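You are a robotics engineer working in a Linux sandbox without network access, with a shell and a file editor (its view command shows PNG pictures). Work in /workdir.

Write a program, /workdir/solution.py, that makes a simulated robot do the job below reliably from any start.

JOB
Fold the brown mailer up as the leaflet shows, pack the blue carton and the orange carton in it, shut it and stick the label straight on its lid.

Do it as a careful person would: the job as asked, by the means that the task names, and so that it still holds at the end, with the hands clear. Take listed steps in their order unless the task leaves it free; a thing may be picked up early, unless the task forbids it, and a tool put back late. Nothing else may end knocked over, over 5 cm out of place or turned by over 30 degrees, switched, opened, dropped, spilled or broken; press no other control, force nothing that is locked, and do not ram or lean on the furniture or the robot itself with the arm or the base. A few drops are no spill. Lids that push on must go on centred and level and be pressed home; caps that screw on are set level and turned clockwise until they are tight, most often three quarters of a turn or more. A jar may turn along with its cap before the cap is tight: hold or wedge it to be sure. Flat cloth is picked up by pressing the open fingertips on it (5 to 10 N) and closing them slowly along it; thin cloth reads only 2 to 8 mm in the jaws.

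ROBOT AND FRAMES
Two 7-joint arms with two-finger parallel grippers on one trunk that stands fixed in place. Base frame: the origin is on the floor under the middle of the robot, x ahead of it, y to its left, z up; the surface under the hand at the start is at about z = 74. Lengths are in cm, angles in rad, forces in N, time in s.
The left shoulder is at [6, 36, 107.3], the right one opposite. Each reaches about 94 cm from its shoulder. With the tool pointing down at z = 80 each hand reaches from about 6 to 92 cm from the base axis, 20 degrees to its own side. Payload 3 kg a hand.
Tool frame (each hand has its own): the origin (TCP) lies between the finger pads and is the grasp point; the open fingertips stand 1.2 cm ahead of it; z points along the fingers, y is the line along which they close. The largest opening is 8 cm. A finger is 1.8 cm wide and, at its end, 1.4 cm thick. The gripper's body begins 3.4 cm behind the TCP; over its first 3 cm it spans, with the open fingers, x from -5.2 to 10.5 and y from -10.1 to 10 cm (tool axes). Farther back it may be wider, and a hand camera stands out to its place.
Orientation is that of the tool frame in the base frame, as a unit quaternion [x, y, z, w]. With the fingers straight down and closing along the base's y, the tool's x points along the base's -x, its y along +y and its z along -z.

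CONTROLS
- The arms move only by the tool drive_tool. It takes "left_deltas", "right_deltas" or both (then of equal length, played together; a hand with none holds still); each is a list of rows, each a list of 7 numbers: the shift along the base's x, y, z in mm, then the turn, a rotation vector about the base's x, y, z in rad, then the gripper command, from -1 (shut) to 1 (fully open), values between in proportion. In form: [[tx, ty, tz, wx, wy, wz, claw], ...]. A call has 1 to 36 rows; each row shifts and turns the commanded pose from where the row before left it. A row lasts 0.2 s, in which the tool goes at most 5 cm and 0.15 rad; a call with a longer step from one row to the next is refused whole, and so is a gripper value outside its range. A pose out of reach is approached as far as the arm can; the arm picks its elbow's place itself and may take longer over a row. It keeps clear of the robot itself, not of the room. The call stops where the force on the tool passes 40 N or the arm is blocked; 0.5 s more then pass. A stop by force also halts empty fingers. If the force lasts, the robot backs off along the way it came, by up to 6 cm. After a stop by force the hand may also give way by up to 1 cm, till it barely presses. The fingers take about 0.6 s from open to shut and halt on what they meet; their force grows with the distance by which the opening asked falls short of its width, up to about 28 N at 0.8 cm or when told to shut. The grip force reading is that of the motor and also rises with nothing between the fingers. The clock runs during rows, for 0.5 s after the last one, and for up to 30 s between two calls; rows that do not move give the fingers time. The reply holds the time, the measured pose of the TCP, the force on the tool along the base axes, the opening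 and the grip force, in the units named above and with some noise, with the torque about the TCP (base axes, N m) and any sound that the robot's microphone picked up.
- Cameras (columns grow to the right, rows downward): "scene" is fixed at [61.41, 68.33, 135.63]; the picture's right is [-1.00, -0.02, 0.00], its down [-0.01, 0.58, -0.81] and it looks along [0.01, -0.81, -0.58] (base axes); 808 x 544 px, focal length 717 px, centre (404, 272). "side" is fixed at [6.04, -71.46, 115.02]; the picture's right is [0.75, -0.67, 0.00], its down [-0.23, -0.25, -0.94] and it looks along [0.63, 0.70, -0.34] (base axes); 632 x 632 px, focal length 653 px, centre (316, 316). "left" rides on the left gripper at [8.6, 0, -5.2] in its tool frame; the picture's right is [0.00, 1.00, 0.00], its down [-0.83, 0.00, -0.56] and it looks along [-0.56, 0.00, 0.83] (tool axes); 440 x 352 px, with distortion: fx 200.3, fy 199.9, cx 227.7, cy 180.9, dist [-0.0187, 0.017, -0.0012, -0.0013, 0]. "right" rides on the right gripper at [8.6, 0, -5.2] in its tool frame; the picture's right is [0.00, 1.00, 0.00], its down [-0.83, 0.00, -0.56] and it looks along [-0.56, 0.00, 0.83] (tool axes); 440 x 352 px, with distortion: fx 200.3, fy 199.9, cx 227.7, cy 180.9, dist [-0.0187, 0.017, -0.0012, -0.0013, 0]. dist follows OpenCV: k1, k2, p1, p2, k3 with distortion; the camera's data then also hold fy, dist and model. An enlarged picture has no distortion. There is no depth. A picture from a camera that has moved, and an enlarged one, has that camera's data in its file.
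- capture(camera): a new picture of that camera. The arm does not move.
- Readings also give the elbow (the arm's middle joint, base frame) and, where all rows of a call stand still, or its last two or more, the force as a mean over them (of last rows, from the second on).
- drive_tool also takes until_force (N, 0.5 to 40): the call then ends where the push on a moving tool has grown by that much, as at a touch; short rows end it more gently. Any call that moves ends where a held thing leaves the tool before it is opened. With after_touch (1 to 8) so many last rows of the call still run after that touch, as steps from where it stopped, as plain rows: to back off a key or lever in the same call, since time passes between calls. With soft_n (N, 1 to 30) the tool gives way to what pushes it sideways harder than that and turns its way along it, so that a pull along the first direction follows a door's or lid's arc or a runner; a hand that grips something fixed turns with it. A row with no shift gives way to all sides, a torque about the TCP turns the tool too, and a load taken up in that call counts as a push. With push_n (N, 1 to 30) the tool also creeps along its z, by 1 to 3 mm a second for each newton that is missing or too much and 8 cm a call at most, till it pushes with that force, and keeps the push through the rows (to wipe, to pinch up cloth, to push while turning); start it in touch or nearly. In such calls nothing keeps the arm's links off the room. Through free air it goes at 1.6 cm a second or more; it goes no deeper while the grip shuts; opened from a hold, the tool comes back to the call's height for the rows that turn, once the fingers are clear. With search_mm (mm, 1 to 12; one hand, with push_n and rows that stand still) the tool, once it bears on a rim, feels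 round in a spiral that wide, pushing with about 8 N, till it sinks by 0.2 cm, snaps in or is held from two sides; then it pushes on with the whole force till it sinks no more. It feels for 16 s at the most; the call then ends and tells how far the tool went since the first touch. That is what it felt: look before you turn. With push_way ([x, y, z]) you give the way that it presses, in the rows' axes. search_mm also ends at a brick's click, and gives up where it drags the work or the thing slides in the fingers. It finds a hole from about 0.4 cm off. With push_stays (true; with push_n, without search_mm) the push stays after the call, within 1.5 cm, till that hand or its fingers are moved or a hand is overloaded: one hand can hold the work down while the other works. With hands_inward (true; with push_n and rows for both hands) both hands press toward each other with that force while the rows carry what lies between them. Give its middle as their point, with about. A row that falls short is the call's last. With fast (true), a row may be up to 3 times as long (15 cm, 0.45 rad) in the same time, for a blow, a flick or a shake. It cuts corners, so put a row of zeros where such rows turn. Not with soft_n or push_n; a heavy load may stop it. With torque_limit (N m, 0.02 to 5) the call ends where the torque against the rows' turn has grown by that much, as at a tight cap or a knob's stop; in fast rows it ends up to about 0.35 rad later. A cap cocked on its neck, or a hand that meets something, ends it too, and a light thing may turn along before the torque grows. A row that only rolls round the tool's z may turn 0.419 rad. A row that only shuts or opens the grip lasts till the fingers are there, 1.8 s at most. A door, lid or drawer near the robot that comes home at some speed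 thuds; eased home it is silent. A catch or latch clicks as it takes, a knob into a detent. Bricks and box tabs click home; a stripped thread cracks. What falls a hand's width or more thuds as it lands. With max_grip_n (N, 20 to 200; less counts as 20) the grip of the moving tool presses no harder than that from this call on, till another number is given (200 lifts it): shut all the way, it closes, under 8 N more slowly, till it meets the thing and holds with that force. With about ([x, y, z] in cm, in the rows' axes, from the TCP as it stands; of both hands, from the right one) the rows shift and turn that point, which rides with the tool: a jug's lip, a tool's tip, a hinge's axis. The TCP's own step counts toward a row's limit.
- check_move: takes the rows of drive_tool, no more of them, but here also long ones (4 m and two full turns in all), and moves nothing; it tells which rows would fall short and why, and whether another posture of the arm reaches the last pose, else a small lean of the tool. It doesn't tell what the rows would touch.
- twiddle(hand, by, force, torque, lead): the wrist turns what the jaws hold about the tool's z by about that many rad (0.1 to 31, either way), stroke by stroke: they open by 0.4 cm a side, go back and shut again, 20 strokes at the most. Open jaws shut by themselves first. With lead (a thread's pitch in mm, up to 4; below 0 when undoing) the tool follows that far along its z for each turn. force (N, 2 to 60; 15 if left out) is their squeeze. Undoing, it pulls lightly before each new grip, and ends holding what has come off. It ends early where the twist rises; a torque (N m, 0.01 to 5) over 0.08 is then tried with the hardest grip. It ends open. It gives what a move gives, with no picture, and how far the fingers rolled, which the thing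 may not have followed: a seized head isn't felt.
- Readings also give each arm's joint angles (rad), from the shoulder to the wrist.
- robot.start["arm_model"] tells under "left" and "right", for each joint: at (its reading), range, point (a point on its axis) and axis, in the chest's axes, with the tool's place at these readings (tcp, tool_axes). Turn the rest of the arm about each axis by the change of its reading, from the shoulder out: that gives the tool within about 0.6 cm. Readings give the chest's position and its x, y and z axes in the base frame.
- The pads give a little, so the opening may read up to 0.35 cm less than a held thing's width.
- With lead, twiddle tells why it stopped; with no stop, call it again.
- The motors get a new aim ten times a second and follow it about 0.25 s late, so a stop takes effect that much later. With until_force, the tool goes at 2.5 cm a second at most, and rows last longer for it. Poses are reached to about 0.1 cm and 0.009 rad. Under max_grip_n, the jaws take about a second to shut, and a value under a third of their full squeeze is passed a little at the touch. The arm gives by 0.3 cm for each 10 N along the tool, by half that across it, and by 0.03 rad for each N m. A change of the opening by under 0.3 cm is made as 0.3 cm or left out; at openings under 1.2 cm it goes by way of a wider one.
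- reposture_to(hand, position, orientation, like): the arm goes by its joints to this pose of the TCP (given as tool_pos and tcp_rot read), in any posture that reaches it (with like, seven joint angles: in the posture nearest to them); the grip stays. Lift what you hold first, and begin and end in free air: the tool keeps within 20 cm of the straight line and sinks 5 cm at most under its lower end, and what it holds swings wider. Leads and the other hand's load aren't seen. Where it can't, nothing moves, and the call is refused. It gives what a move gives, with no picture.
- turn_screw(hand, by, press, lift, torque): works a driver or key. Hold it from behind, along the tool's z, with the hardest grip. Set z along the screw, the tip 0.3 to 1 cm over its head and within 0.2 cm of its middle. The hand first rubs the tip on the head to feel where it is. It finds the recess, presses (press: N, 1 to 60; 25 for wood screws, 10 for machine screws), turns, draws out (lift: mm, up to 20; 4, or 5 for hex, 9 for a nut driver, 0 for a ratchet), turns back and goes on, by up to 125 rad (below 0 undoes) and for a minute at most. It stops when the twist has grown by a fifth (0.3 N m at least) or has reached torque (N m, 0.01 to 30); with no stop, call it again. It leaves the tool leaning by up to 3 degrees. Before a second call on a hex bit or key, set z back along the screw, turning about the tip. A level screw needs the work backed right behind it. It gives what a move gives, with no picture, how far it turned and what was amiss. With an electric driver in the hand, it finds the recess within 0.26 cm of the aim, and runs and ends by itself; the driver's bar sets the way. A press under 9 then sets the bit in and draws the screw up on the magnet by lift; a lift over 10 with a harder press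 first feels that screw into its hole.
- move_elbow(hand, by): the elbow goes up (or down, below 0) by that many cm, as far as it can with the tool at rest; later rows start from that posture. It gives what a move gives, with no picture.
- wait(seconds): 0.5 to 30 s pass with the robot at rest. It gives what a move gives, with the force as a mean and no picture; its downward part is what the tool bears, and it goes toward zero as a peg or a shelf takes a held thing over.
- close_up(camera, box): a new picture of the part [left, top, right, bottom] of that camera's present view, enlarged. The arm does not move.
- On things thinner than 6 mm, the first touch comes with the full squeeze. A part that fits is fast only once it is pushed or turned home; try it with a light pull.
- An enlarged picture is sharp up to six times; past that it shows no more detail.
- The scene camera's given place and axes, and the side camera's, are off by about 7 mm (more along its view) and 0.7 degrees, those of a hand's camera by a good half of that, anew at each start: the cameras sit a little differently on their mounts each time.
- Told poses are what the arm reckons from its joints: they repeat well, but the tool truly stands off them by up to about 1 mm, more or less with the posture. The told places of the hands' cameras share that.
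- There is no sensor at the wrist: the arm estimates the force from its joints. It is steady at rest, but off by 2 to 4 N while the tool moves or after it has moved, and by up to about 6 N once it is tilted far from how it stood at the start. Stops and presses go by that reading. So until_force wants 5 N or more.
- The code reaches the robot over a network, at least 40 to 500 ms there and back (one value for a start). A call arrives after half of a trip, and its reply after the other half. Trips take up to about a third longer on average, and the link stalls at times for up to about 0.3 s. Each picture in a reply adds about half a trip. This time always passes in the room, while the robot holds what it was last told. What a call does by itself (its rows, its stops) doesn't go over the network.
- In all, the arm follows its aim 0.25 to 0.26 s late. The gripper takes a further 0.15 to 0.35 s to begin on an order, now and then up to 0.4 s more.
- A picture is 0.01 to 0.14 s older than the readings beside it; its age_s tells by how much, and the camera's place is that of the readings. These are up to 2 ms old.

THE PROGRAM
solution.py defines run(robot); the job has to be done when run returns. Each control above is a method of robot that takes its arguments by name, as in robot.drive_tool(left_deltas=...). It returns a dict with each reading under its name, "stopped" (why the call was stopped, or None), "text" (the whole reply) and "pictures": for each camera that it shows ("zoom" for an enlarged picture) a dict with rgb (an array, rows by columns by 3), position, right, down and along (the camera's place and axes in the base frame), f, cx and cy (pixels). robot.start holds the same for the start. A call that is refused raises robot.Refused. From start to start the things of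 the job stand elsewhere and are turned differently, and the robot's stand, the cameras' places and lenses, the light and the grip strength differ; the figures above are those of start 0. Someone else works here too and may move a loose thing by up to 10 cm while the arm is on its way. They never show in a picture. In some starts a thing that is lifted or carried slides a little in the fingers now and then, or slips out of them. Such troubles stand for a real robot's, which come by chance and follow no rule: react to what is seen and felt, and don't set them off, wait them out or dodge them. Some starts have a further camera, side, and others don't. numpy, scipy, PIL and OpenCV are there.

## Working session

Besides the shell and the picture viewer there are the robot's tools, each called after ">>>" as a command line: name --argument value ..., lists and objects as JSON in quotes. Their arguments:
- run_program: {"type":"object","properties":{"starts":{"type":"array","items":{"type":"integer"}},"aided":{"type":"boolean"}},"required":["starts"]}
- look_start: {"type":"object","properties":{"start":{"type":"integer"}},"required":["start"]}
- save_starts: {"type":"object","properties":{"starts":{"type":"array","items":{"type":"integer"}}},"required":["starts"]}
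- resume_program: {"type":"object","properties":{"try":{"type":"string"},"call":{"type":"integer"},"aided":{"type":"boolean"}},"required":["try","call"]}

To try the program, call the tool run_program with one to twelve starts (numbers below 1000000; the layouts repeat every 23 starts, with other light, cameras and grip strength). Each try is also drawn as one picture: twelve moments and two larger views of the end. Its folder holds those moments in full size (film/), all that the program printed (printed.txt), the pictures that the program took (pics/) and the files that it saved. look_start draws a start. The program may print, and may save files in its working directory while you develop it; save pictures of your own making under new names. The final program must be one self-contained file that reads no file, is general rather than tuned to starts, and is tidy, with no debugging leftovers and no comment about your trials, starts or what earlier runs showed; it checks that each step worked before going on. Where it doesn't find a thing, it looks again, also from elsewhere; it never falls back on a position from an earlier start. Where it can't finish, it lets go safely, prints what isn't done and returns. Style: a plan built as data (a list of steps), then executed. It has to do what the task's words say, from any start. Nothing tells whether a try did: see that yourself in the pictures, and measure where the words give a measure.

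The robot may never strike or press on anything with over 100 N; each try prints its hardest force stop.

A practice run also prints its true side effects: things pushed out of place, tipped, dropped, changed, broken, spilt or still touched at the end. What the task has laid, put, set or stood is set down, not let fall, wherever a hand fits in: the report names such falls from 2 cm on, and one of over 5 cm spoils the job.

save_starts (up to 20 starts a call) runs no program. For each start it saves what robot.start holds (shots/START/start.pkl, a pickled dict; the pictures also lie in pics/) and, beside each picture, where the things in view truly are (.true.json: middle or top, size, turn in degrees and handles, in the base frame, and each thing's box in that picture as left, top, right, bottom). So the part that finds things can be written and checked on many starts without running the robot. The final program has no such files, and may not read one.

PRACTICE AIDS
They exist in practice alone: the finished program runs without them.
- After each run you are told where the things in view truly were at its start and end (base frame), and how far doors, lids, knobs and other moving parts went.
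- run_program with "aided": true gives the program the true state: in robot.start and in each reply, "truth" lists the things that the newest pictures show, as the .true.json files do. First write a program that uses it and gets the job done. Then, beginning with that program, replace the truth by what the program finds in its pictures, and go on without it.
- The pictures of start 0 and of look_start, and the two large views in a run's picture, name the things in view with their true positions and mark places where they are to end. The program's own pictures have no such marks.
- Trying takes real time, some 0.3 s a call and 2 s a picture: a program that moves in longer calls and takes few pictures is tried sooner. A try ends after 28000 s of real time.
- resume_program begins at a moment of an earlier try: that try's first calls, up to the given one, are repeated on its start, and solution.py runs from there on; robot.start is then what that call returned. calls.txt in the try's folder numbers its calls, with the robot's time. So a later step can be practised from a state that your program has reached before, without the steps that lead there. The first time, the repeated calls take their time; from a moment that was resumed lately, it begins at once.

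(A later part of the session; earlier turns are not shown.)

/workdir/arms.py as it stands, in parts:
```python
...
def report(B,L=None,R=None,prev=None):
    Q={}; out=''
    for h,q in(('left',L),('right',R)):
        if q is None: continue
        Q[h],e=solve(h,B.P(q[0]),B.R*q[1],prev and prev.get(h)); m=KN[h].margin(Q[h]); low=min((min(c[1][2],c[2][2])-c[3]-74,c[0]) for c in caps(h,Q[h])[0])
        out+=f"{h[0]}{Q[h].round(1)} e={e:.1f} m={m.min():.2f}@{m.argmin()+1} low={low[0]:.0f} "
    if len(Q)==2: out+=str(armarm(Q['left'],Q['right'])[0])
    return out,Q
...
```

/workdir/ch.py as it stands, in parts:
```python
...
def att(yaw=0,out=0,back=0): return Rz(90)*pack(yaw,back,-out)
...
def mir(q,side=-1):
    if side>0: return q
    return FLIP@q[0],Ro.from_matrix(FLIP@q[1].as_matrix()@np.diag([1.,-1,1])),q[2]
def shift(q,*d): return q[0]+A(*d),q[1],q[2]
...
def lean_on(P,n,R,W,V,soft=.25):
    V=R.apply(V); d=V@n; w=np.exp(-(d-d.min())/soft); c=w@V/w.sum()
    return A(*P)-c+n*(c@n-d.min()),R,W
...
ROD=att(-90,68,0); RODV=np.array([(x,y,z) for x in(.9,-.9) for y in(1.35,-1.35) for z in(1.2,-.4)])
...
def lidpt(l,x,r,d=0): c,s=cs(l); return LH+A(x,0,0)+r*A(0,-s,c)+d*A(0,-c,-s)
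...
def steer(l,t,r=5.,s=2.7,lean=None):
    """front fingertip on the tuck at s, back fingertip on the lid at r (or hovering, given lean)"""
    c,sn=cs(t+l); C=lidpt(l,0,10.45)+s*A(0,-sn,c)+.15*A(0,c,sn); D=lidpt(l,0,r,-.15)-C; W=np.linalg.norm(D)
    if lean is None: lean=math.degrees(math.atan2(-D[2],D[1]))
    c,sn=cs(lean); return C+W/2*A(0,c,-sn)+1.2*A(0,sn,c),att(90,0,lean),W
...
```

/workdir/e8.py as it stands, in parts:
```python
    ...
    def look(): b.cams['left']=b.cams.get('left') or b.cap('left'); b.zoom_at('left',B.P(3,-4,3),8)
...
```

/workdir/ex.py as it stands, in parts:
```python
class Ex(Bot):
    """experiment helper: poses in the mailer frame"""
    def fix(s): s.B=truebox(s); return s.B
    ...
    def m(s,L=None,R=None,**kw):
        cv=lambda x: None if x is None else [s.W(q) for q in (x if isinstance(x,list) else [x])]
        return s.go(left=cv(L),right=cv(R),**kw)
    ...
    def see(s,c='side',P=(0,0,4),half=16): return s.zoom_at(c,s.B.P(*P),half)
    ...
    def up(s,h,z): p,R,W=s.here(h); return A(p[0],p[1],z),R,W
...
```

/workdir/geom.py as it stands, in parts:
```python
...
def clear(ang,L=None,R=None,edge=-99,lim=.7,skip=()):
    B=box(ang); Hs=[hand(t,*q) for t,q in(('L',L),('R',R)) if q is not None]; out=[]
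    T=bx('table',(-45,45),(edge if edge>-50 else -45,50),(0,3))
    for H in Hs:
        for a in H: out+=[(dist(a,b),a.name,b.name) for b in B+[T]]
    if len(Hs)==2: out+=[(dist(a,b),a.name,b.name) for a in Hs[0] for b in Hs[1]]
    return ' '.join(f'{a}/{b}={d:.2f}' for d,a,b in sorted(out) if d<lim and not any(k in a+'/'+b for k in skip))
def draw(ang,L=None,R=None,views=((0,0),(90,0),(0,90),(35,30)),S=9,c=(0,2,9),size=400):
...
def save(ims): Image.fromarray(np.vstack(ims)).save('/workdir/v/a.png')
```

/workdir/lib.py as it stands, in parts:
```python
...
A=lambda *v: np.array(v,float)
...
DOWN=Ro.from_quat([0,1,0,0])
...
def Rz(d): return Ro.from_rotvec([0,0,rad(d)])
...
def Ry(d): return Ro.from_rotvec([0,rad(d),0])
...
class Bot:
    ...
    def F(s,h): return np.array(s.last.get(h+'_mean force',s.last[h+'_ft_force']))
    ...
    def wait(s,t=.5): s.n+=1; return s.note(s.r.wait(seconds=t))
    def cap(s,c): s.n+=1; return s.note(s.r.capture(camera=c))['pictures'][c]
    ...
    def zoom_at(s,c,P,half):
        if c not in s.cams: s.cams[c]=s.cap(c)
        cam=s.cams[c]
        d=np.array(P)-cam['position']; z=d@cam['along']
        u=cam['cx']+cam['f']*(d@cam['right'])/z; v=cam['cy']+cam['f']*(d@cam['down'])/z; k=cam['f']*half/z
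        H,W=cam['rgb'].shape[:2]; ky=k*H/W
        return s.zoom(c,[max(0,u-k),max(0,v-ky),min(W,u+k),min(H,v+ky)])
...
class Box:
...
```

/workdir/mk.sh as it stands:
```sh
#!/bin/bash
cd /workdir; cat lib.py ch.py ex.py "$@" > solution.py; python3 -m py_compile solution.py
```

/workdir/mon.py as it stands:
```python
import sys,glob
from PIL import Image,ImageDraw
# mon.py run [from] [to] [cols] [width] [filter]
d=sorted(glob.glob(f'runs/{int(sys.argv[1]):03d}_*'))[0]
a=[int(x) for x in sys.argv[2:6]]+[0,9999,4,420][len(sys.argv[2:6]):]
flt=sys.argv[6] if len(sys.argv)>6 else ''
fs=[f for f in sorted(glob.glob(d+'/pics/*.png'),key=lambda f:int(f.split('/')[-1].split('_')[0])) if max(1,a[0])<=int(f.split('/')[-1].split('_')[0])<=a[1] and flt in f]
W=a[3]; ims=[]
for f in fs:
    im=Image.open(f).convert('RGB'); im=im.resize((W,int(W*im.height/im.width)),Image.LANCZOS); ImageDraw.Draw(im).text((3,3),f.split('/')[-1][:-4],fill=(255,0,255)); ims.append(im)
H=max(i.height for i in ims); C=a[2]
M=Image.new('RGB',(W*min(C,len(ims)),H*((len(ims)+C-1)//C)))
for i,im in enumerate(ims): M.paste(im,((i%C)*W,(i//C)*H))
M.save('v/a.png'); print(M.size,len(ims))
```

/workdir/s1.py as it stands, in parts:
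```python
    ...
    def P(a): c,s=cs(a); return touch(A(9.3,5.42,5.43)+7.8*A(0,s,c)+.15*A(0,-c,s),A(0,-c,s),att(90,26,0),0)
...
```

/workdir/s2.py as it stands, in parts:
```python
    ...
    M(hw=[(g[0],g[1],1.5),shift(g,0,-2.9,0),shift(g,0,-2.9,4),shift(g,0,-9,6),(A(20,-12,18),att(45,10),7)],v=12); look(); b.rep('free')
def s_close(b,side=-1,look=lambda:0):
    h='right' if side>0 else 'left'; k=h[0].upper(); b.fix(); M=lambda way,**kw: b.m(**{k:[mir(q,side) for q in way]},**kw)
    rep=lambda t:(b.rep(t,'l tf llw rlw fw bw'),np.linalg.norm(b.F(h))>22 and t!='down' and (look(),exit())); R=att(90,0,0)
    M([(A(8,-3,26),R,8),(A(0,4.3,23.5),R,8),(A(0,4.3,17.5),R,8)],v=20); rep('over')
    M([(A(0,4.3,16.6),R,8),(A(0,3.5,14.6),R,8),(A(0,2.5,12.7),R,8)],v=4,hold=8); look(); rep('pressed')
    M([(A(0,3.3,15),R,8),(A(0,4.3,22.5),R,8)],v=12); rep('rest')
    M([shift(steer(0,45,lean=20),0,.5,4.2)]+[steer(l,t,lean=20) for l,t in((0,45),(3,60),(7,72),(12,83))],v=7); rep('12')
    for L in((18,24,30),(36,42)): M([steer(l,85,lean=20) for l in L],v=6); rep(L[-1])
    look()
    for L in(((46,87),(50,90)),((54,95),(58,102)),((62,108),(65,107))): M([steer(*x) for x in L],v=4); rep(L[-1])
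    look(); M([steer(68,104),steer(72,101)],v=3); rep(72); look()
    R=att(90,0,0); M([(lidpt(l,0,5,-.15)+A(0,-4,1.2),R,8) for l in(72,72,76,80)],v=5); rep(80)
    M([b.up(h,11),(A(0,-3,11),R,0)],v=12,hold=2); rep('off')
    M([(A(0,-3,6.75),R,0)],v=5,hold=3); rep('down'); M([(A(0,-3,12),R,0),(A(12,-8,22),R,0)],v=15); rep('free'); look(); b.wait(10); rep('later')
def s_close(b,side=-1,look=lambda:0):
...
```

View /workdir/start0/pics/000_scene.png

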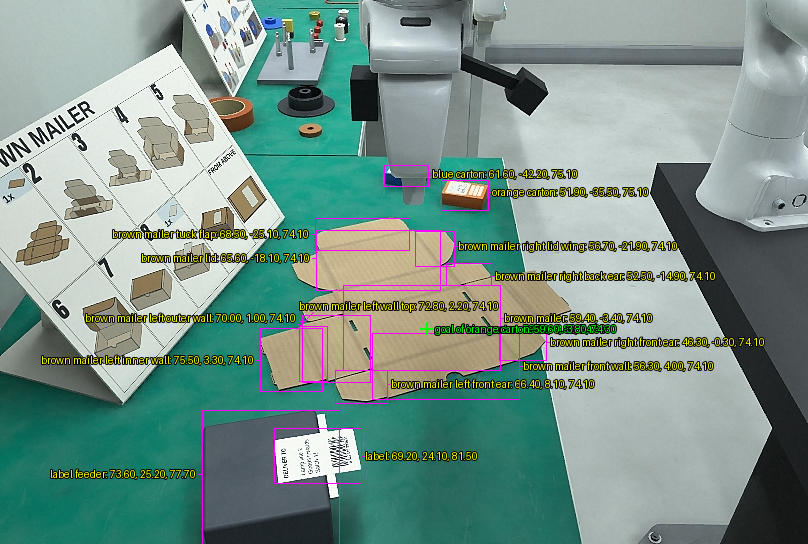

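View /workdir/v/leaf.png

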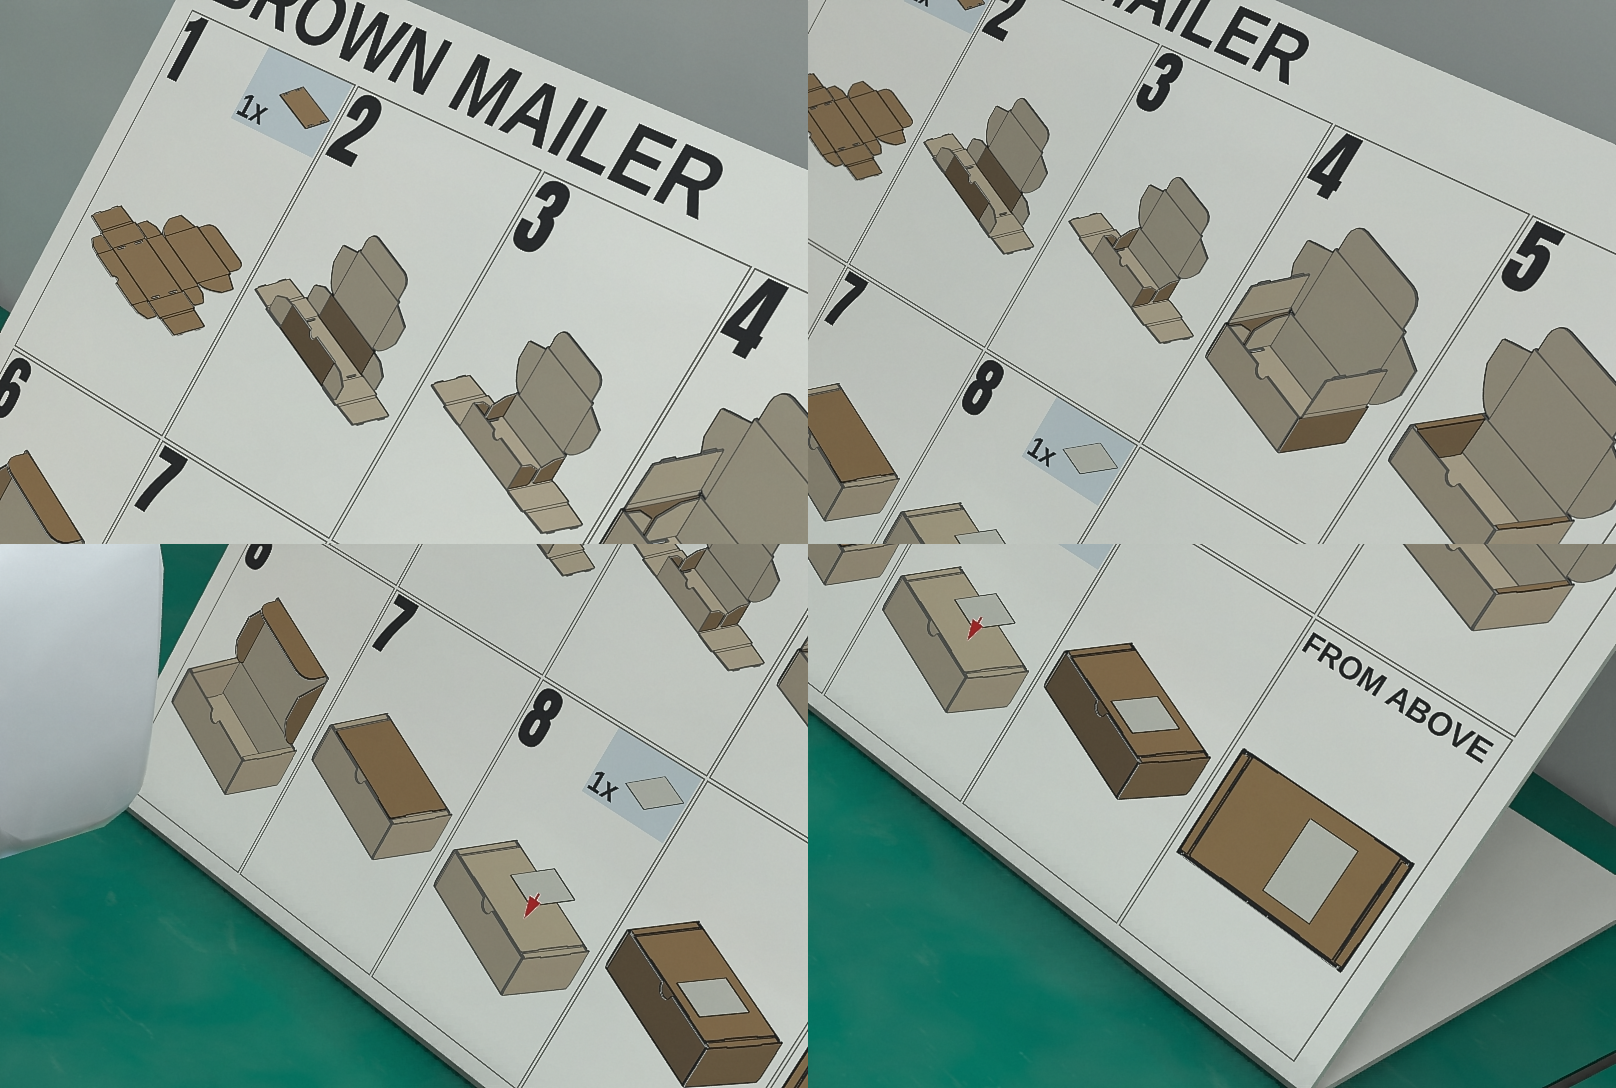

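```bash
cd /workdir; python3 mon.py 62 1 999 3 480 zoom
```

```text
(1440, 960) 6
```

View /workdir/v/a.png

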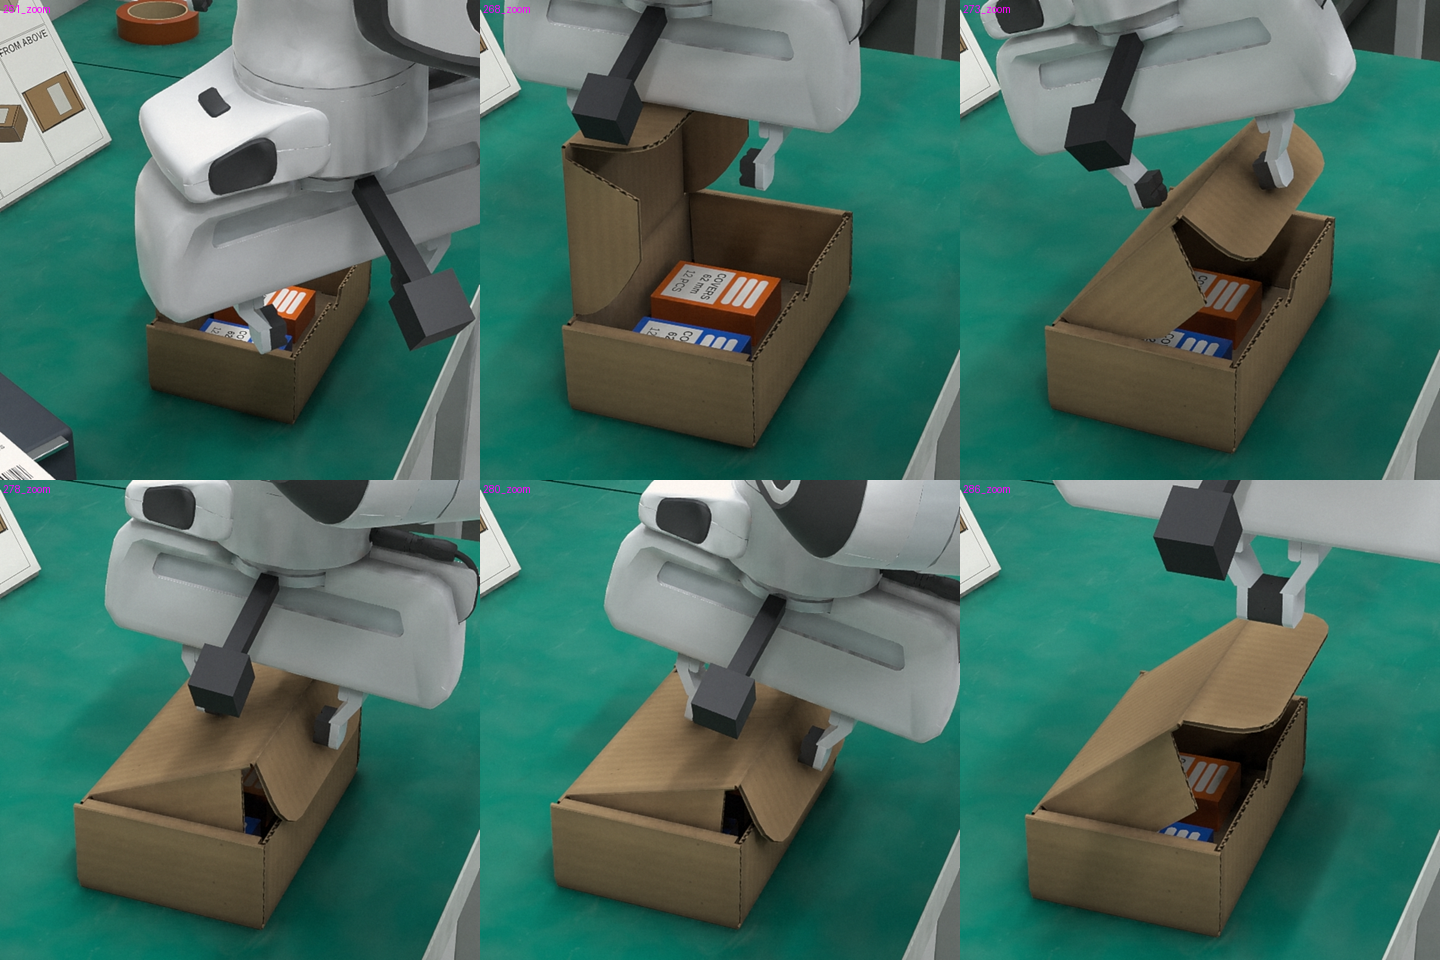

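```bash
cd /workdir; cat t7.py | head -40; cat >> ch.py <<'E'
def backstop(x=5,z=4,yaw=20):
    R=Rz(yaw)*ROD; return lean_on(A(x,5.57,z),Y,R,0,RODV,.1)
E
cat > t8.py <<'E'
exec(open('lib.py').read()); exec(open('ch.py').read())
import geom, arms
base=dict(fw=90,bw=90,rfe=90,rbe=90,lfe=90,lbe=90,row=90,rwt=90,riw=90,low=90,lwt=90,liw=90,rlw=88,llw=88)
S=backstop(); ims=[]
B=Box((57.6,2.9),-90)
for l,t,lean in((0,45,20),(30,85,20),(50,90,None),(62,108,None),(72,101,None)):
    L=shift(mir(steer(l,t,lean=lean)),1,0,0); a=dict(base,l=l,tf=t)
    print(l,geom.clear(a,L,S,lim=1.2)); print('   ',arms.report(B,L,S)[0])
    if l in(30,62): ims.append(geom.draw(a,L,S))
geom.save(ims)
E
python3 t8.py
```

```text
exec(open('lib.py').read()); exec(open('ch.py').read()); from geom import clear,draw,save; from arms import *
B=dict(fw=90,bw=90,rfe=90,rbe=90,lfe=90,lbe=90,row=90,rwt=90,riw=90,low=90,lwt=90,liw=90,rlw=90,llw=90)
for out,back in((28,12),(35,15),(35,5)):
  R=att(180,out,back); S=put((3,5.55,3.2),R,0); S=lean_on(A(3,5.55,3.2),Y,R,0,TIP,.3); print(out,back,S[0],clear(dict(B,l=48,tf=80),mir(guide(48,80,x=-3)),S,lim=1.,skip=('Ltip','Rtip','Rshin')))
  for c in((50,0),(57,3),(57,-10),(62,0)): print('   ',c,report(Box(c,-90),mir(guide(60,105,x=-3)),S)[0])
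0 Ltip-/tf=-0.14 Rtip-/bw=0.00 Rroot-/bw=0.06 Rshin-/bw=0.06 Rshin-/row=0.09 Rroot-/row=0.14 Rshin-/l=0.18 Rroot-/rbe=0.23 Rshin-/rbe=0.24 Rshin-/rlw=0.29 Rroot-/riw=0.40 Rroot-/rwt=0.40 Rshin-/riw=0.40 Rshin-/rwt=0.40 Rroot-/rlw=0.43 Rroot-/l=0.48 Rblk/table=0.57 Rbody/row=0.60 Rtip-/l=0.66 Rcam/l=0.68 Rbody/rwt=0.74 Rbody/bw=0.81 Rcam/tf=0.82 Rcam/rlw=0.91 Rbody/riw=0.91 Rtip-/rlw=0.91 Lshin-/tf=0.93 Rbody/rbe=0.97 Rbody/rlw=1.11 Rtip-/riw=1.14 Rbody/l=1.16
    l[ 0.5  0.8  0.   1.2  0.2  1.4 -1.1] e=0.0 m=0.94@2 low=22 r[0.  1.  0.3 1.5 1.  1.2 0.7] e=0.0 m=0.69@2 low=3 (9.1, 'wrist', 'bulge')
30 Ltip-/tf=-0.00 Rtip-/bw=0.00 Rroot-/bw=0.06 Rshin-/bw=0.06 Rshin-/row=0.09 Rroot-/row=0.14 Rshin-/l=0.22 Rroot-/rbe=0.23 Rshin-/rbe=0.24 Rshin-/rlw=0.37 Rroot-/riw=0.40 Rroot-/rwt=0.40 Rshin-/riw=0.40 Rshin-/rwt=0.40 Rroot-/rlw=0.47 Rroot-/l=0.49 Rblk/table=0.57 Rbody/row=0.60 Rtip-/l=0.67 Rbody/rwt=0.74 Rbody/bw=0.81 Rbody/riw=0.91 Rbody/rbe=0.97 Rtip-/rlw=1.09 Rtip-/riw=1.14 Rbody/rlw=1.20
    l[ 0.5  0.6  0.   1.6  0.2  1.2 -1.1] e=0.0 m=1.08@2 low=18 r[0.  1.  0.3 1.5 1.  1.2 0.7] e=0.0 m=0.69@2 low=3 (9.9, 'wrist', 'bulge')
50 Ltip+/l=0.00 Ltip-/tf=0.00 Rtip-/bw=0.00 Rroot-/bw=0.06 Rshin-/bw=0.06 Rshin-/row=0.09 Rroot-/row=0.14 Rroot-/rbe=0.23 Rshin-/rbe=0.24 Rshin-/l=0.28 Rroot-/riw=0.40 Rroot-/rwt=0.40 Rshin-/riw=0.40 Rshin-/rwt=0.40 Rroot-/rlw=0.43 Rshin-/rlw=0.44 Rroot-/l=0.45 Rblk/table=0.57 Rbody/row=0.60 Rtip-/l=0.71 Rbody/rwt=0.74 Rbody/bw=0.81 Rbody/riw=0.91 Rbody/rbe=0.97 Rtip-/rlw=1.10 Rtip-/riw=1.14
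    l[ 0.6  0.6  0.   1.8  0.1  0.9 -1.1] e=0.0 m=1.15@2 low=15 r[0.  1.  0.3 1.5 1.  1.2 0.7] e=0.0 m=0.69@2 low=3 (10.7, 'wrist', 'wrist')
62 Ltip+/l=-0.00 Ltip-/tf=-0.00 Rtip-/bw=0.00 Rroot-/bw=0.06 Rshin-/bw=0.06 Rshin-/row=0.09 Rroot-/row=0.14 Rroot-/rbe=0.23 Rshin-/rbe=0.24 Rshin-/l=0.29 Rroot-/riw=0.40 Rroot-/rwt=0.40 Rshin-/riw=0.40 Rshin-/rwt=0.40 Rroot-/rlw=0.46 Rshin-/rlw=0.47 Rroot-/l=0.52 Rblk/table=0.57 Rbody/row=0.60 Ltip-/l=0.68 Rtip-/l=0.71 Rbody/rwt=0.74 Rbody/bw=0.81 Rbody/riw=0.91 Rbody/rbe=0.97 Lshin-/tf=1.06 Rtip-/rlw=1.14 Rtip-/riw=1.14 Rbody/l=1.18 Rbody/rlw=1.20
    l[ 0.6  0.5 -0.   2.  -0.   0.6 -0.9] e=0.0 m=1.00@4 low=14 r[0.  1.  0.3 1.5 1.  1.2 0.7] e=0.0 m=0.69@2 low=3 (11.7, 'wrist', 'wrist')
72 Ltip+/l=-0.00 Rtip-/bw=0.00 Ltip-/tf=0.00 Rroot-/bw=0.06 Rshin-/bw=0.06 Rshin-/row=0.09 Rroot-/row=0.14 Rroot-/rbe=0.23 Rshin-/rbe=0.24 Rshin-/l=0.30 Ltip-/fw=0.39 Rroot-/riw=0.40 Rroot-/rwt=0.40 Rshin-/riw=0.40 Rshin-/rwt=0.40 Rroot-/rlw=0.48 Rshin-/rlw=0.48 Rroot-/l=0.53 Rblk/table=0.57 Rbody/row=0.60 Rtip-/l=0.69 Rbody/rwt=0.74 Rbody/bw=0.81 Ltip-/l=0.91 Rbody/riw=0.91 Rbody/rbe=0.97 Rbody/rlw=1.11 Rbody/l=1.14 Rtip-/riw=1.14 Rtip-/rlw=1.17
    l[ 0.7  0.5 -0.1  2.1 -0.2  0.3 -0.8] e=0.0 m=0.90@4 low=13 r[0.  1.  0.3 1.5 1.  1.2 0.7] e=0.0 m=0.69@2 low=3 (12.4, 'wrist', 'wrist')
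```

View /workdir/v/a.png

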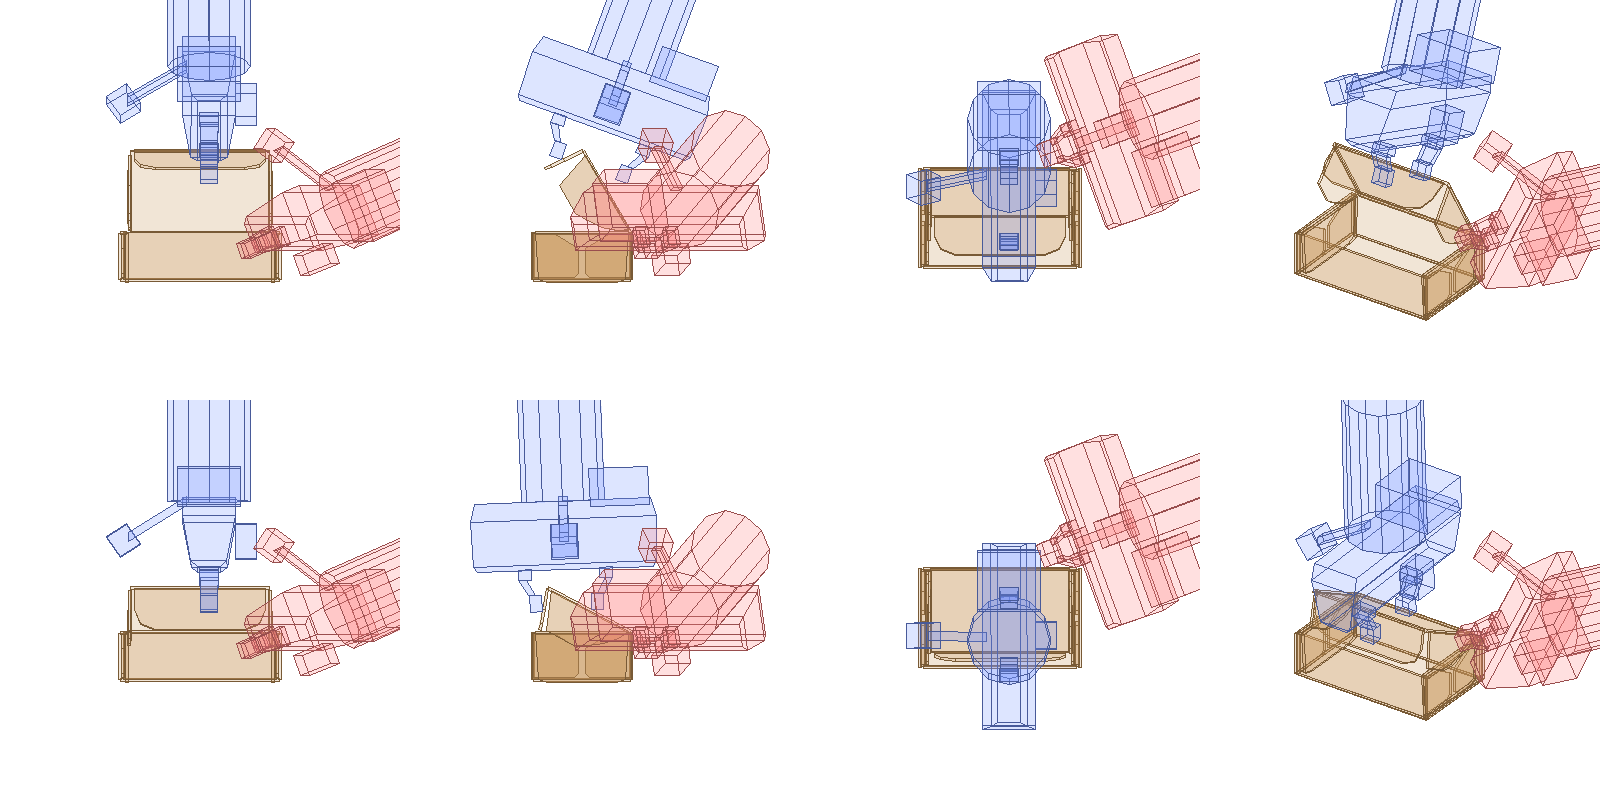

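```bash
cd /workdir; python3 - <<'E'
s=open('s2.py').read()
i=s.index('def s_close'); s=s[:i]
s+='''def s_close(b,look=lambda:0):
    b.fix(); M=lambda way=None,hw=None,**kw: b.m(L=way and [shift(mir(q),1,0,0) for q in way],R=hw,**kw)
    rep=lambda t:(b.rep(t,'l tf llw rlw fw bw'),np.linalg.norm(b.F('left'))>22 and t!='down' and (look(),exit())); R=att(90,0,0); S=backstop(5.3,4.1,22)
    M([(A(8,-3,26),R,8),(A(0,4.3,23.5),R,8),(A(0,4.3,17.5),R,8)],[(A(24,10,18),S[1],0),shift(S,8,3,3),shift(S,1,2,0)],v=20); rep('over')
    M([(A(0,4.3,16.6),R,8),(A(0,3.5,14.6),R,8),(A(0,2.5,12.7),R,8)],v=4,hold=8); rep('pressed')
    M([(A(0,3.3,15),R,8),(A(0,4.3,22.5),R,8)],v=12); rep('rest')
    M([shift(steer(0,45,lean=20),0,.5,4.2)]+[steer(l,t,lean=20) for l,t in((0,45),(3,60),(7,72),(12,83))],v=7); rep('12')
    M([steer(l,85,lean=20) for l in(18,24,30,36,42)],[S],v=6); rep(42)
    for L in(((46,87),(50,90)),((54,97),(58,105)),((62,110),(65,109))): M([steer(*x) for x in L],v=4); rep(L[-1])
    look(); M([steer(68,105),steer(72,101)],v=3); rep(72); look()
    M([(lidpt(l,0,5,-.15)+A(0,-4,1.2),R,8) for l in(72,72,76,80)],v=5); rep(80)
    M([(lidpt(l,0,5,-.15)+A(0,-4,1.2),R,8) for l in(85,89)],v=5); rep(89); look()
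    M([shift(mir(b.up('left',12)),1,0,0)],[shift(S,1,2,0),shift(S,10,3,6)],v=8,hold=2); rep('off'); look()
    M([(A(0,-3.5,12),R,0),(A(0,-3.5,6.65),R,0)],v=5,hold=10); rep('down'); M([(A(0,-3.5,12),R,0),(A(12,-8,22),R,0)],v=15); rep('free'); look(); b.wait(10); rep('later')
'''
open('s2.py','w').write(s)
E
cat > e24.py <<'E'
def run(robot):
    b=Ex(robot); b.cap('side'); b.fix(); b.m(R=(A(28,4,24),att(0,20),7))
    s_close(b,lambda:b.see('side',(0,0,8),14))
E
./mk.sh s1.py s2.py e24.py
```

```text
(no output)
```

>>> resume_program --try "060_start2" --call 207 --aided true

```text
start 2: the program ran to its end; ended at 544 s after 23 calls; force stops 0; side effects: none; picture: runs/064_start2/film.png
truly, at the start (base frame, cm): brown mailer middle [58.9, -1.4, 74.1], turned -84.0 degrees; blue carton middle [77.7, -18.1, 75.1], turned 65.0 degrees; brown mailer inside top [59.3, -1.3, 74.3], turned -84.0 degrees; orange carton middle [58.6, -36.2, 75.1], turned 85.0 degrees; label middle [63.8, 31.1, 81.5], turned -115.0 degrees; brown mailer right front ear middle [52.2, -13.0, 74.1], turned to -0.0 degrees (shut 90.0, open 0.0); brown mailer right inner wall middle [60.7, -18.7, 74.1], turned to 0.0 degrees (shut 90.0, open 0.0); brown mailer right wall top middle [60.4, -15.8, 74.1], turned to 0.0 degrees (shut 90.0, open 0.0); brown mailer right outer wall middle [60.1, -12.8, 74.1], turned to -0.0 degrees (shut 90.0, open 0.0); label feeder middle [67.9, 29.1, 77.7], turned -115.0 degrees; brown mailer front wall middle [50.9, -2.2, 74.1], turned to 0.0 degrees (shut 90.0, open 0.0); brown mailer right back ear middle [67.9, -11.3, 74.1], turned to 0.0 degrees (shut 90.0, open 0.0); brown mailer left inner wall middle [57.0, 15.9, 74.1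], turned to 0.0 degrees (shut 90.0, open 0.0); brown mailer back wall middle [66.9, -0.5, 74.1], turned to -0.0 degrees (shut 90.0, open 0.0); brown mailer left wall top middle [57.3, 13.0, 74.1], turned to 0.0 degrees (shut 90.0, open 0.0); brown mailer left back ear middle [65.6, 10.3, 74.1], turned to 0.0 degrees (shut 90.0, open 0.0)
truly, at the end (base frame, cm): brown mailer middle [57.6, 2.9, 74.1], turned -91.0 degrees; blue carton middle [58.2, 7.2, 75.4], turned 89.0 degrees; brown mailer inside top [58.0, 2.9, 74.3], turned -91.0 degrees; orange carton middle [58.6, 0.4, 75.4], turned 89.0 degrees; label middle [63.8, 31.1, 81.5], turned -115.0 degrees; brown mailer right wall top middle [57.5, -5.7, 79.5], turned to 78.8 degrees (shut 90.0, open 0.0); brown mailer right outer wall middle [57.4, -6.0, 76.8], turned to 89.6 degrees (shut 90.0, open 0.0); brown mailer right inner wall middle [57.5, -5.3, 77.0], turned to 100.3 degrees (shut 90.0, open 0.0); brown mailer right lid wing middle [57.5, -4.9, 77.4], turned to 88.8 degrees (shut 90.0, open 0.0); brown mailer back wall middle [63.0, 2.8, 76.8], turned to 91.1 degrees (shut 90.0, open 0.0); brown mailer left wall top middle [57.8, 11.4, 79.5], turned to 90.4 degrees (shut 90.0, open 0.0); brown mailer lid middle [57.7, 2.9, 79.3], turned to 90.1 degrees (shut 90.0, open 0.0); brown mailer left lid wing middle [57.7, 10.6, 77.4], turned to 88.7 degrees (shut 90.0, open 0.0); brown mailer left outer wall middle [57.8, 11.7, 76.8], turned to 89.5 degrees (shut 90.0, open 0.0); brown mailer left inner wall middle [57.8, 11.0, 76.8], turned to 88.8 degrees (shut 90.0, open 0.0); brown mailer tuck flap middle [52.5, 3.0, 76.9], turned to 89.4 degrees (shut 90.0, open 0.0)
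truly, parts that move: brown mailer right front ear turns from 90 (shut) to 0 (open) degrees: -0 at the start, -0 to -0 on the way, -0 at the end; brown mailer right inner wall turns from 90 (shut) to 0 (open) degrees: 0 at the start, 0 to 100.3 on the way, 100.3 at the end; brown mailer right wall top turns from 90 (shut) to 0 (open) degrees: 0 at the start, 0 to 78.8 on the way, 78.8 at the end; brown mailer right outer wall turns from 90 (shut) to 0 (open) degrees: -0 at the start, -0 to 89.6 on the way, 89.6 at the end; brown mailer front wall turns from 90 (shut) to 0 (open) degrees: 0 at the start, 0 to 89.7 on the way, 89.3 at the end; brown mailer right back ear turns from 90 (shut) to 0 (open) degrees: 0 at the start, 0 to 0 on the way, 0 at the end; brown mailer left inner wall turns from 90 (shut) to 0 (open) degrees: 0 at the start, 0 to 88.8 on the way, 88.8 at the end; brown mailer back wall turns from 90 (shut) to 0 (open) degrees: -0 at the start, -0 to 91.4 on the way, 91.1 at the end
#3 over | bw=91 fw=90 llw=85 l=1 rlw=85 tf=28 | L[ 0.3  0.7 -0.2] R[-3.4 -0.5  1.1] d=0.00,0.00,0.0 tilt=0
#4 pressed | bw=90 fw=90 llw=85 l=0 rlw=85 tf=89 | L[-0.3 -0.8  2.9] R[-3.6 -0.5  1. ] d=0.00,0.00,0.0 tilt=2
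#5 rest | bw=90 fw=90 llw=85 l=-0 rlw=85 tf=47 | L[-0.5  0.7 -0.7] R[-3.9 -0.8  1.3] d=0.00,0.00,0.0 tilt=0
#6 12 | bw=91 fw=90 llw=85 l=13 rlw=85 tf=79 | L[-1.1 -0.5  2.4] R[-3.2  0.2  1. ] d=0.00,0.00,0.0 tilt=0
#7 42 | bw=91 fw=90 llw=87 l=42 rlw=87 tf=83 | L[-0.6 -3.5  3.2] R[-1.4 -0.1  0.5] d=0.00,0.00,0.0 tilt=0
#8 (50, 90) | bw=91 fw=90 llw=88 l=51 rlw=88 tf=83 | L[-2.4 -4.1  2.1] R[-0.2  1.8  2.2] d=0.10,0.10,0.0 tilt=0
#9 (58, 105) | bw=91 fw=90 llw=88 l=59 rlw=88 tf=99 | L[-0.  -4.3  3.4] R[-1.4  2.   0.7] d=0.10,0.20,0.0 tilt=0
#10 (65, 109) | bw=91 fw=90 llw=88 l=66 rlw=88 tf=103 | L[-0.5 -3.6  2.8] R[-1.1  2.3  0.6] d=0.10,0.30,-1.0 tilt=0
#13 72 | bw=91 fw=90 llw=88 l=71 rlw=88 tf=102 | L[0.8 0.1 1.1] R[-1.6  0.3  0.9] d=0.00,0.20,-1.0 tilt=0
#15 80 | bw=91 fw=89 llw=88 l=77 rlw=88 tf=100 | L[-1.6  1.8  3.1] R[-1.6 -0.2  0.4] d=0.00,0.00,-1.0 tilt=0
#16 89 | bw=91 fw=89 llw=89 l=86 rlw=89 tf=93 | L[-1.9 -1.1  5. ] R[-1.6 -0.3  0. ] d=0.00,0.00,-1.0 tilt=0
#18 off | bw=91 fw=89 llw=89 l=86 rlw=89 tf=93 | L[-0.4  0.7 -0.8] R[-2.9  1.1  0.7] d=0.00,0.00,-1.0 tilt=0
#20 down | bw=91 fw=89 llw=89 l=90 rlw=89 tf=90 | L[0.4 0.1 2.6] R[-3.   1.4  0.7] d=0.00,0.00,-1.0 tilt=0
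#21 free | bw=91 fw=89? llw=89 l=90 rlw=89 tf=89 | L[ 1.1 -0.6 -0.9] R[-2.5  1.5  0.9] d=0.00,0.00,-1.0 tilt=0
#23 later | bw=91 fw=89? llw=89 l=90 rlw=89 tf=89 | L[ 1.  -0.7 -0.7] R[-2.5  1.4  1.1] d=0.00,0.00,-1.0 tilt=0
```

```bash
cd /workdir
python3 mon.py 64 1 999 3 480 zoom; tail -3 runs/064_start2/calls.txt
```

```text
(1440, 960) 6
228 532.2 s drive_tool
229 532.5 s close_up
230 543.5 s wait
```

View /workdir/v/a.png

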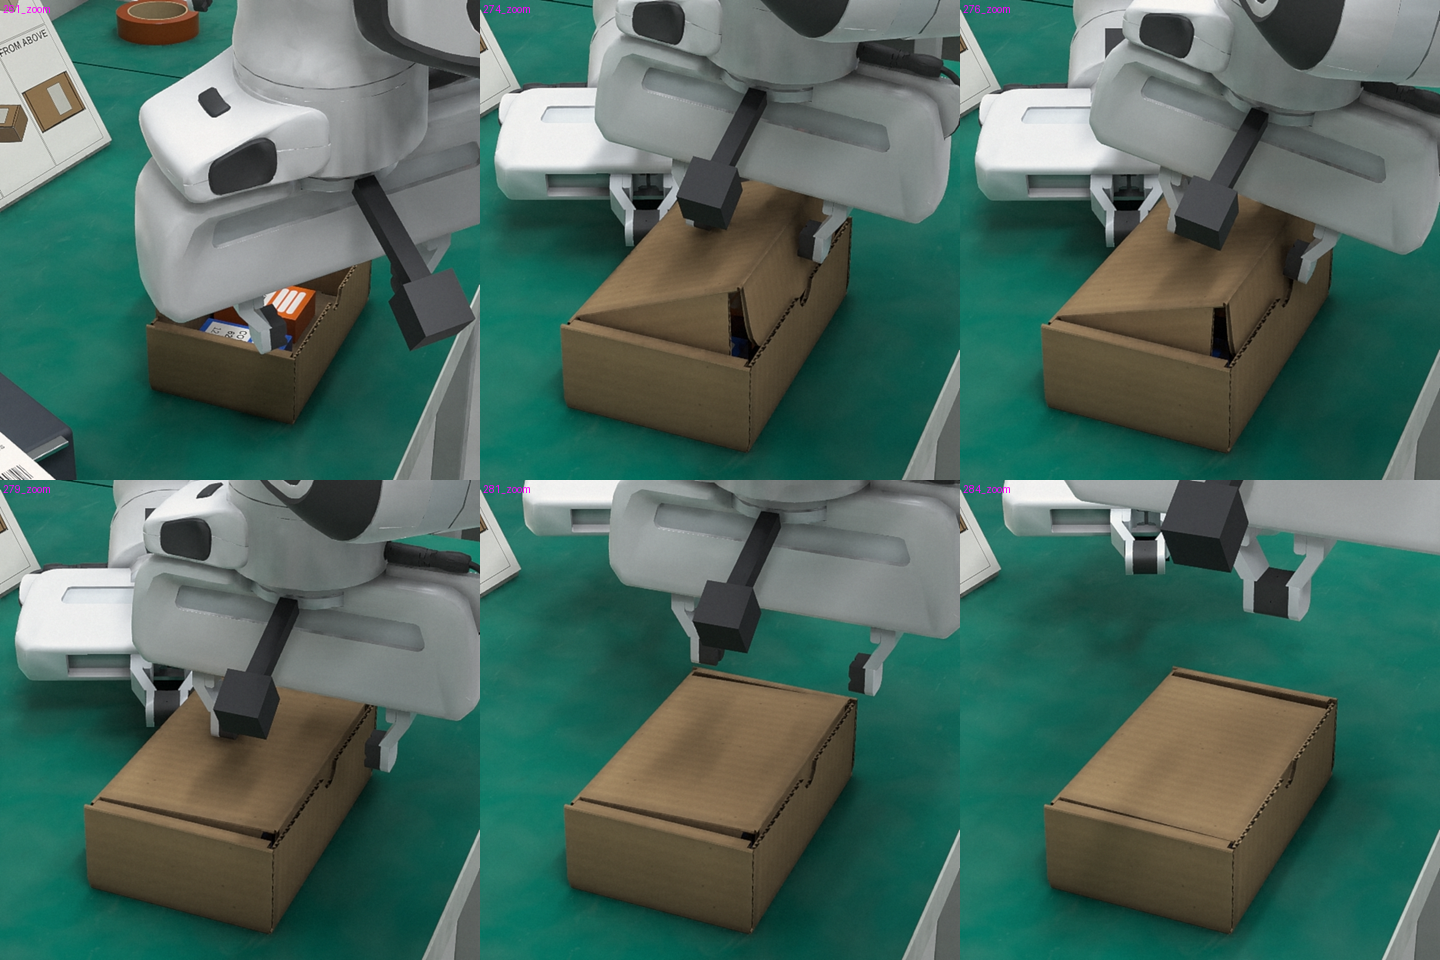

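```bash
cd /workdir; cat > e25.py <<'E'
def run(robot):
    b=Ex(robot); b.cap('side'); b.fix(); b.m(R=(A(30,0,22),att(0,20),0)); b.cap('scene')
    t=b.truth['label']; print(t, b.truth['label feeder']); Lb=Box(t['centre'],t['yaw']); b.B=Lb
    b.m(L=(A(0,-16,20),Rz(90)*Ry(0)*DOWN,8)); b.cap('left')
    b.m(L=(A(0,-20,12),Rz(90)*Ry(-20)*DOWN,8)); b.cap('left'); b.cams['left']=b.cap('left'); b.zoom_at('left',Lb.P(0,0,6),8)
    b.zoom_at('scene',Lb.P(0,0,6),9); b.zoom_at('side',Lb.P(0,0,6),9)
E
./mk.sh s1.py s2.py e25.py
```

```text
(no output)
```

>>> resume_program --try "064_start2" --call 230 --aided true

```text
start 2: the program crashed; ended at 548 s after 3 calls; force stops 0; side effects: none; picture: runs/065_start2/film.png
truly, at the start (base frame, cm): brown mailer middle [58.9, -1.4, 74.1], turned -84.0 degrees; blue carton middle [77.7, -18.1, 75.1], turned 65.0 degrees; brown mailer inside top [59.3, -1.3, 74.3], turned -84.0 degrees; orange carton middle [58.6, -36.2, 75.1], turned 85.0 degrees; label middle [63.8, 31.1, 81.5], turned -115.0 degrees; brown mailer right front ear middle [52.2, -13.0, 74.1], turned to -0.0 degrees (shut 90.0, open 0.0); brown mailer right inner wall middle [60.7, -18.7, 74.1], turned to 0.0 degrees (shut 90.0, open 0.0); brown mailer right wall top middle [60.4, -15.8, 74.1], turned to 0.0 degrees (shut 90.0, open 0.0); brown mailer right outer wall middle [60.1, -12.8, 74.1], turned to -0.0 degrees (shut 90.0, open 0.0); label feeder middle [67.9, 29.1, 77.7], turned -115.0 degrees; brown mailer front wall middle [50.9, -2.2, 74.1], turned to 0.0 degrees (shut 90.0, open 0.0); brown mailer right back ear middle [67.9, -11.3, 74.1], turned to 0.0 degrees (shut 90.0, open 0.0); brown mailer left inner wall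 middle [57.0, 15.9, 74.1], turned to 0.0 degrees (shut 90.0, open 0.0); brown mailer back wall middle [66.9, -0.5, 74.1], turned to -0.0 degrees (shut 90.0, open 0.0); brown mailer left wall top middle [57.3, 13.0, 74.1], turned to 0.0 degrees (shut 90.0, open 0.0); brown mailer left back ear middle [65.6, 10.3, 74.1], turned to 0.0 degrees (shut 90.0, open 0.0)
truly, at the end (base frame, cm): brown mailer middle [57.6, 2.9, 74.1], turned -91.0 degrees; blue carton middle [58.2, 7.2, 75.4], turned 89.0 degrees; brown mailer inside top [58.0, 2.9, 74.3], turned -91.0 degrees; orange carton middle [58.6, 0.4, 75.4], turned 89.0 degrees; label middle [63.8, 31.1, 81.5], turned -115.0 degrees; brown mailer left wall top middle [57.8, 11.4, 79.5], turned to 90.4 degrees (shut 90.0, open 0.0); brown mailer left lid wing middle [57.7, 10.6, 77.4], turned to 88.7 degrees (shut 90.0, open 0.0); brown mailer left outer wall middle [57.8, 11.7, 76.8], turned to 89.5 degrees (shut 90.0, open 0.0); brown mailer left inner wall middle [57.8, 11.0, 76.8], turned to 88.8 degrees (shut 90.0, open 0.0); brown mailer lid middle [57.7, 2.9, 79.3], turned to 90.1 degrees (shut 90.0, open 0.0); brown mailer tuck flap middle [52.5, 3.0, 76.9], turned to 89.4 degrees (shut 90.0, open 0.0); brown mailer front wall middle [52.2, 3.0, 76.8], turned to 89.3 degrees (shut 90.0, open 0.0); brown mailer back wall middle [63.0, 2.8, 76.8], turned to 91.1 degrees (shut 90.0, open 0.0); brown mailer right wall top middle [57.5, -5.7, 79.5], turned to 78.8 degrees (shut 90.0, open 0.0); brown mailer right lid wing middle [57.5, -4.9, 77.4], turned to 88.8 degrees (shut 90.0, open 0.0); brown mailer right inner wall middle [57.5, -5.3, 77.0], turned to 100.3 degrees (shut 90.0, open 0.0)
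truly, parts that move: brown mailer right front ear turns from 90 (shut) to 0 (open) degrees: -0 at the start, -0 to -0 on the way, -0 at the end; brown mailer right inner wall turns from 90 (shut) to 0 (open) degrees: 0 at the start, 0 to 100.3 on the way, 100.3 at the end; brown mailer right wall top turns from 90 (shut) to 0 (open) degrees: 0 at the start, 0 to 78.8 on the way, 78.8 at the end; brown mailer right outer wall turns from 90 (shut) to 0 (open) degrees: -0 at the start, -0 to 89.6 on the way, 89.6 at the end; brown mailer front wall turns from 90 (shut) to 0 (open) degrees: 0 at the start, 0 to 89.7 on the way, 89.3 at the end; brown mailer right back ear turns from 90 (shut) to 0 (open) degrees: 0 at the start, 0 to 0 on the way, 0 at the end; brown mailer left inner wall turns from 90 (shut) to 0 (open) degrees: 0 at the start, 0 to 88.8 on the way, 88.8 at the end; brown mailer back wall turns from 90 (shut) to 0 (open) degrees: -0 at the start, -0 to 91.4 on the way, 91.1 at the end
Traceback (most recent call last):
  File "solution.py", line 352, in run
    t=b.truth['label']; print(t, b.truth['label feeder']); Lb=Box(t['centre'],t['yaw']); b.B=Lb
                                 ~~~~~~~^^^^^^^^^^^^^^^^
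KeyError: 'label feeder'
```

```bash
cd /workdir; ls runs/065_start2/pics; python3 mon.py 65 285 999 3 520
```

```text
288_side.json
288_side.png
290_scene.json
290_scene.png
(1040, 520) 2
```

View /workdir/v/a.png

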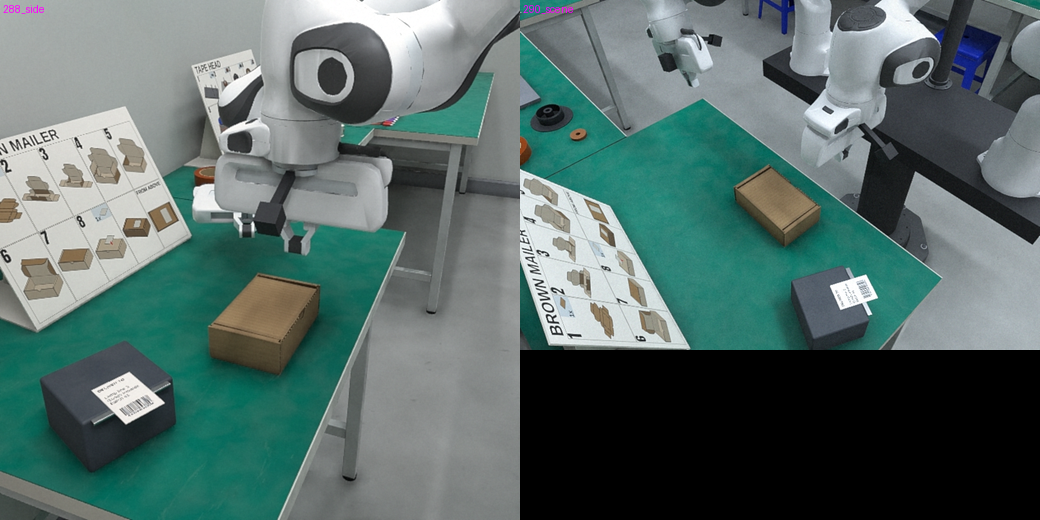

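```bash
cd /workdir; sed -i "s/print(t, b.truth\['label feeder'\]); //" e25.py; ./mk.sh s1.py s2.py e25.py
```

```text
(no output)
```

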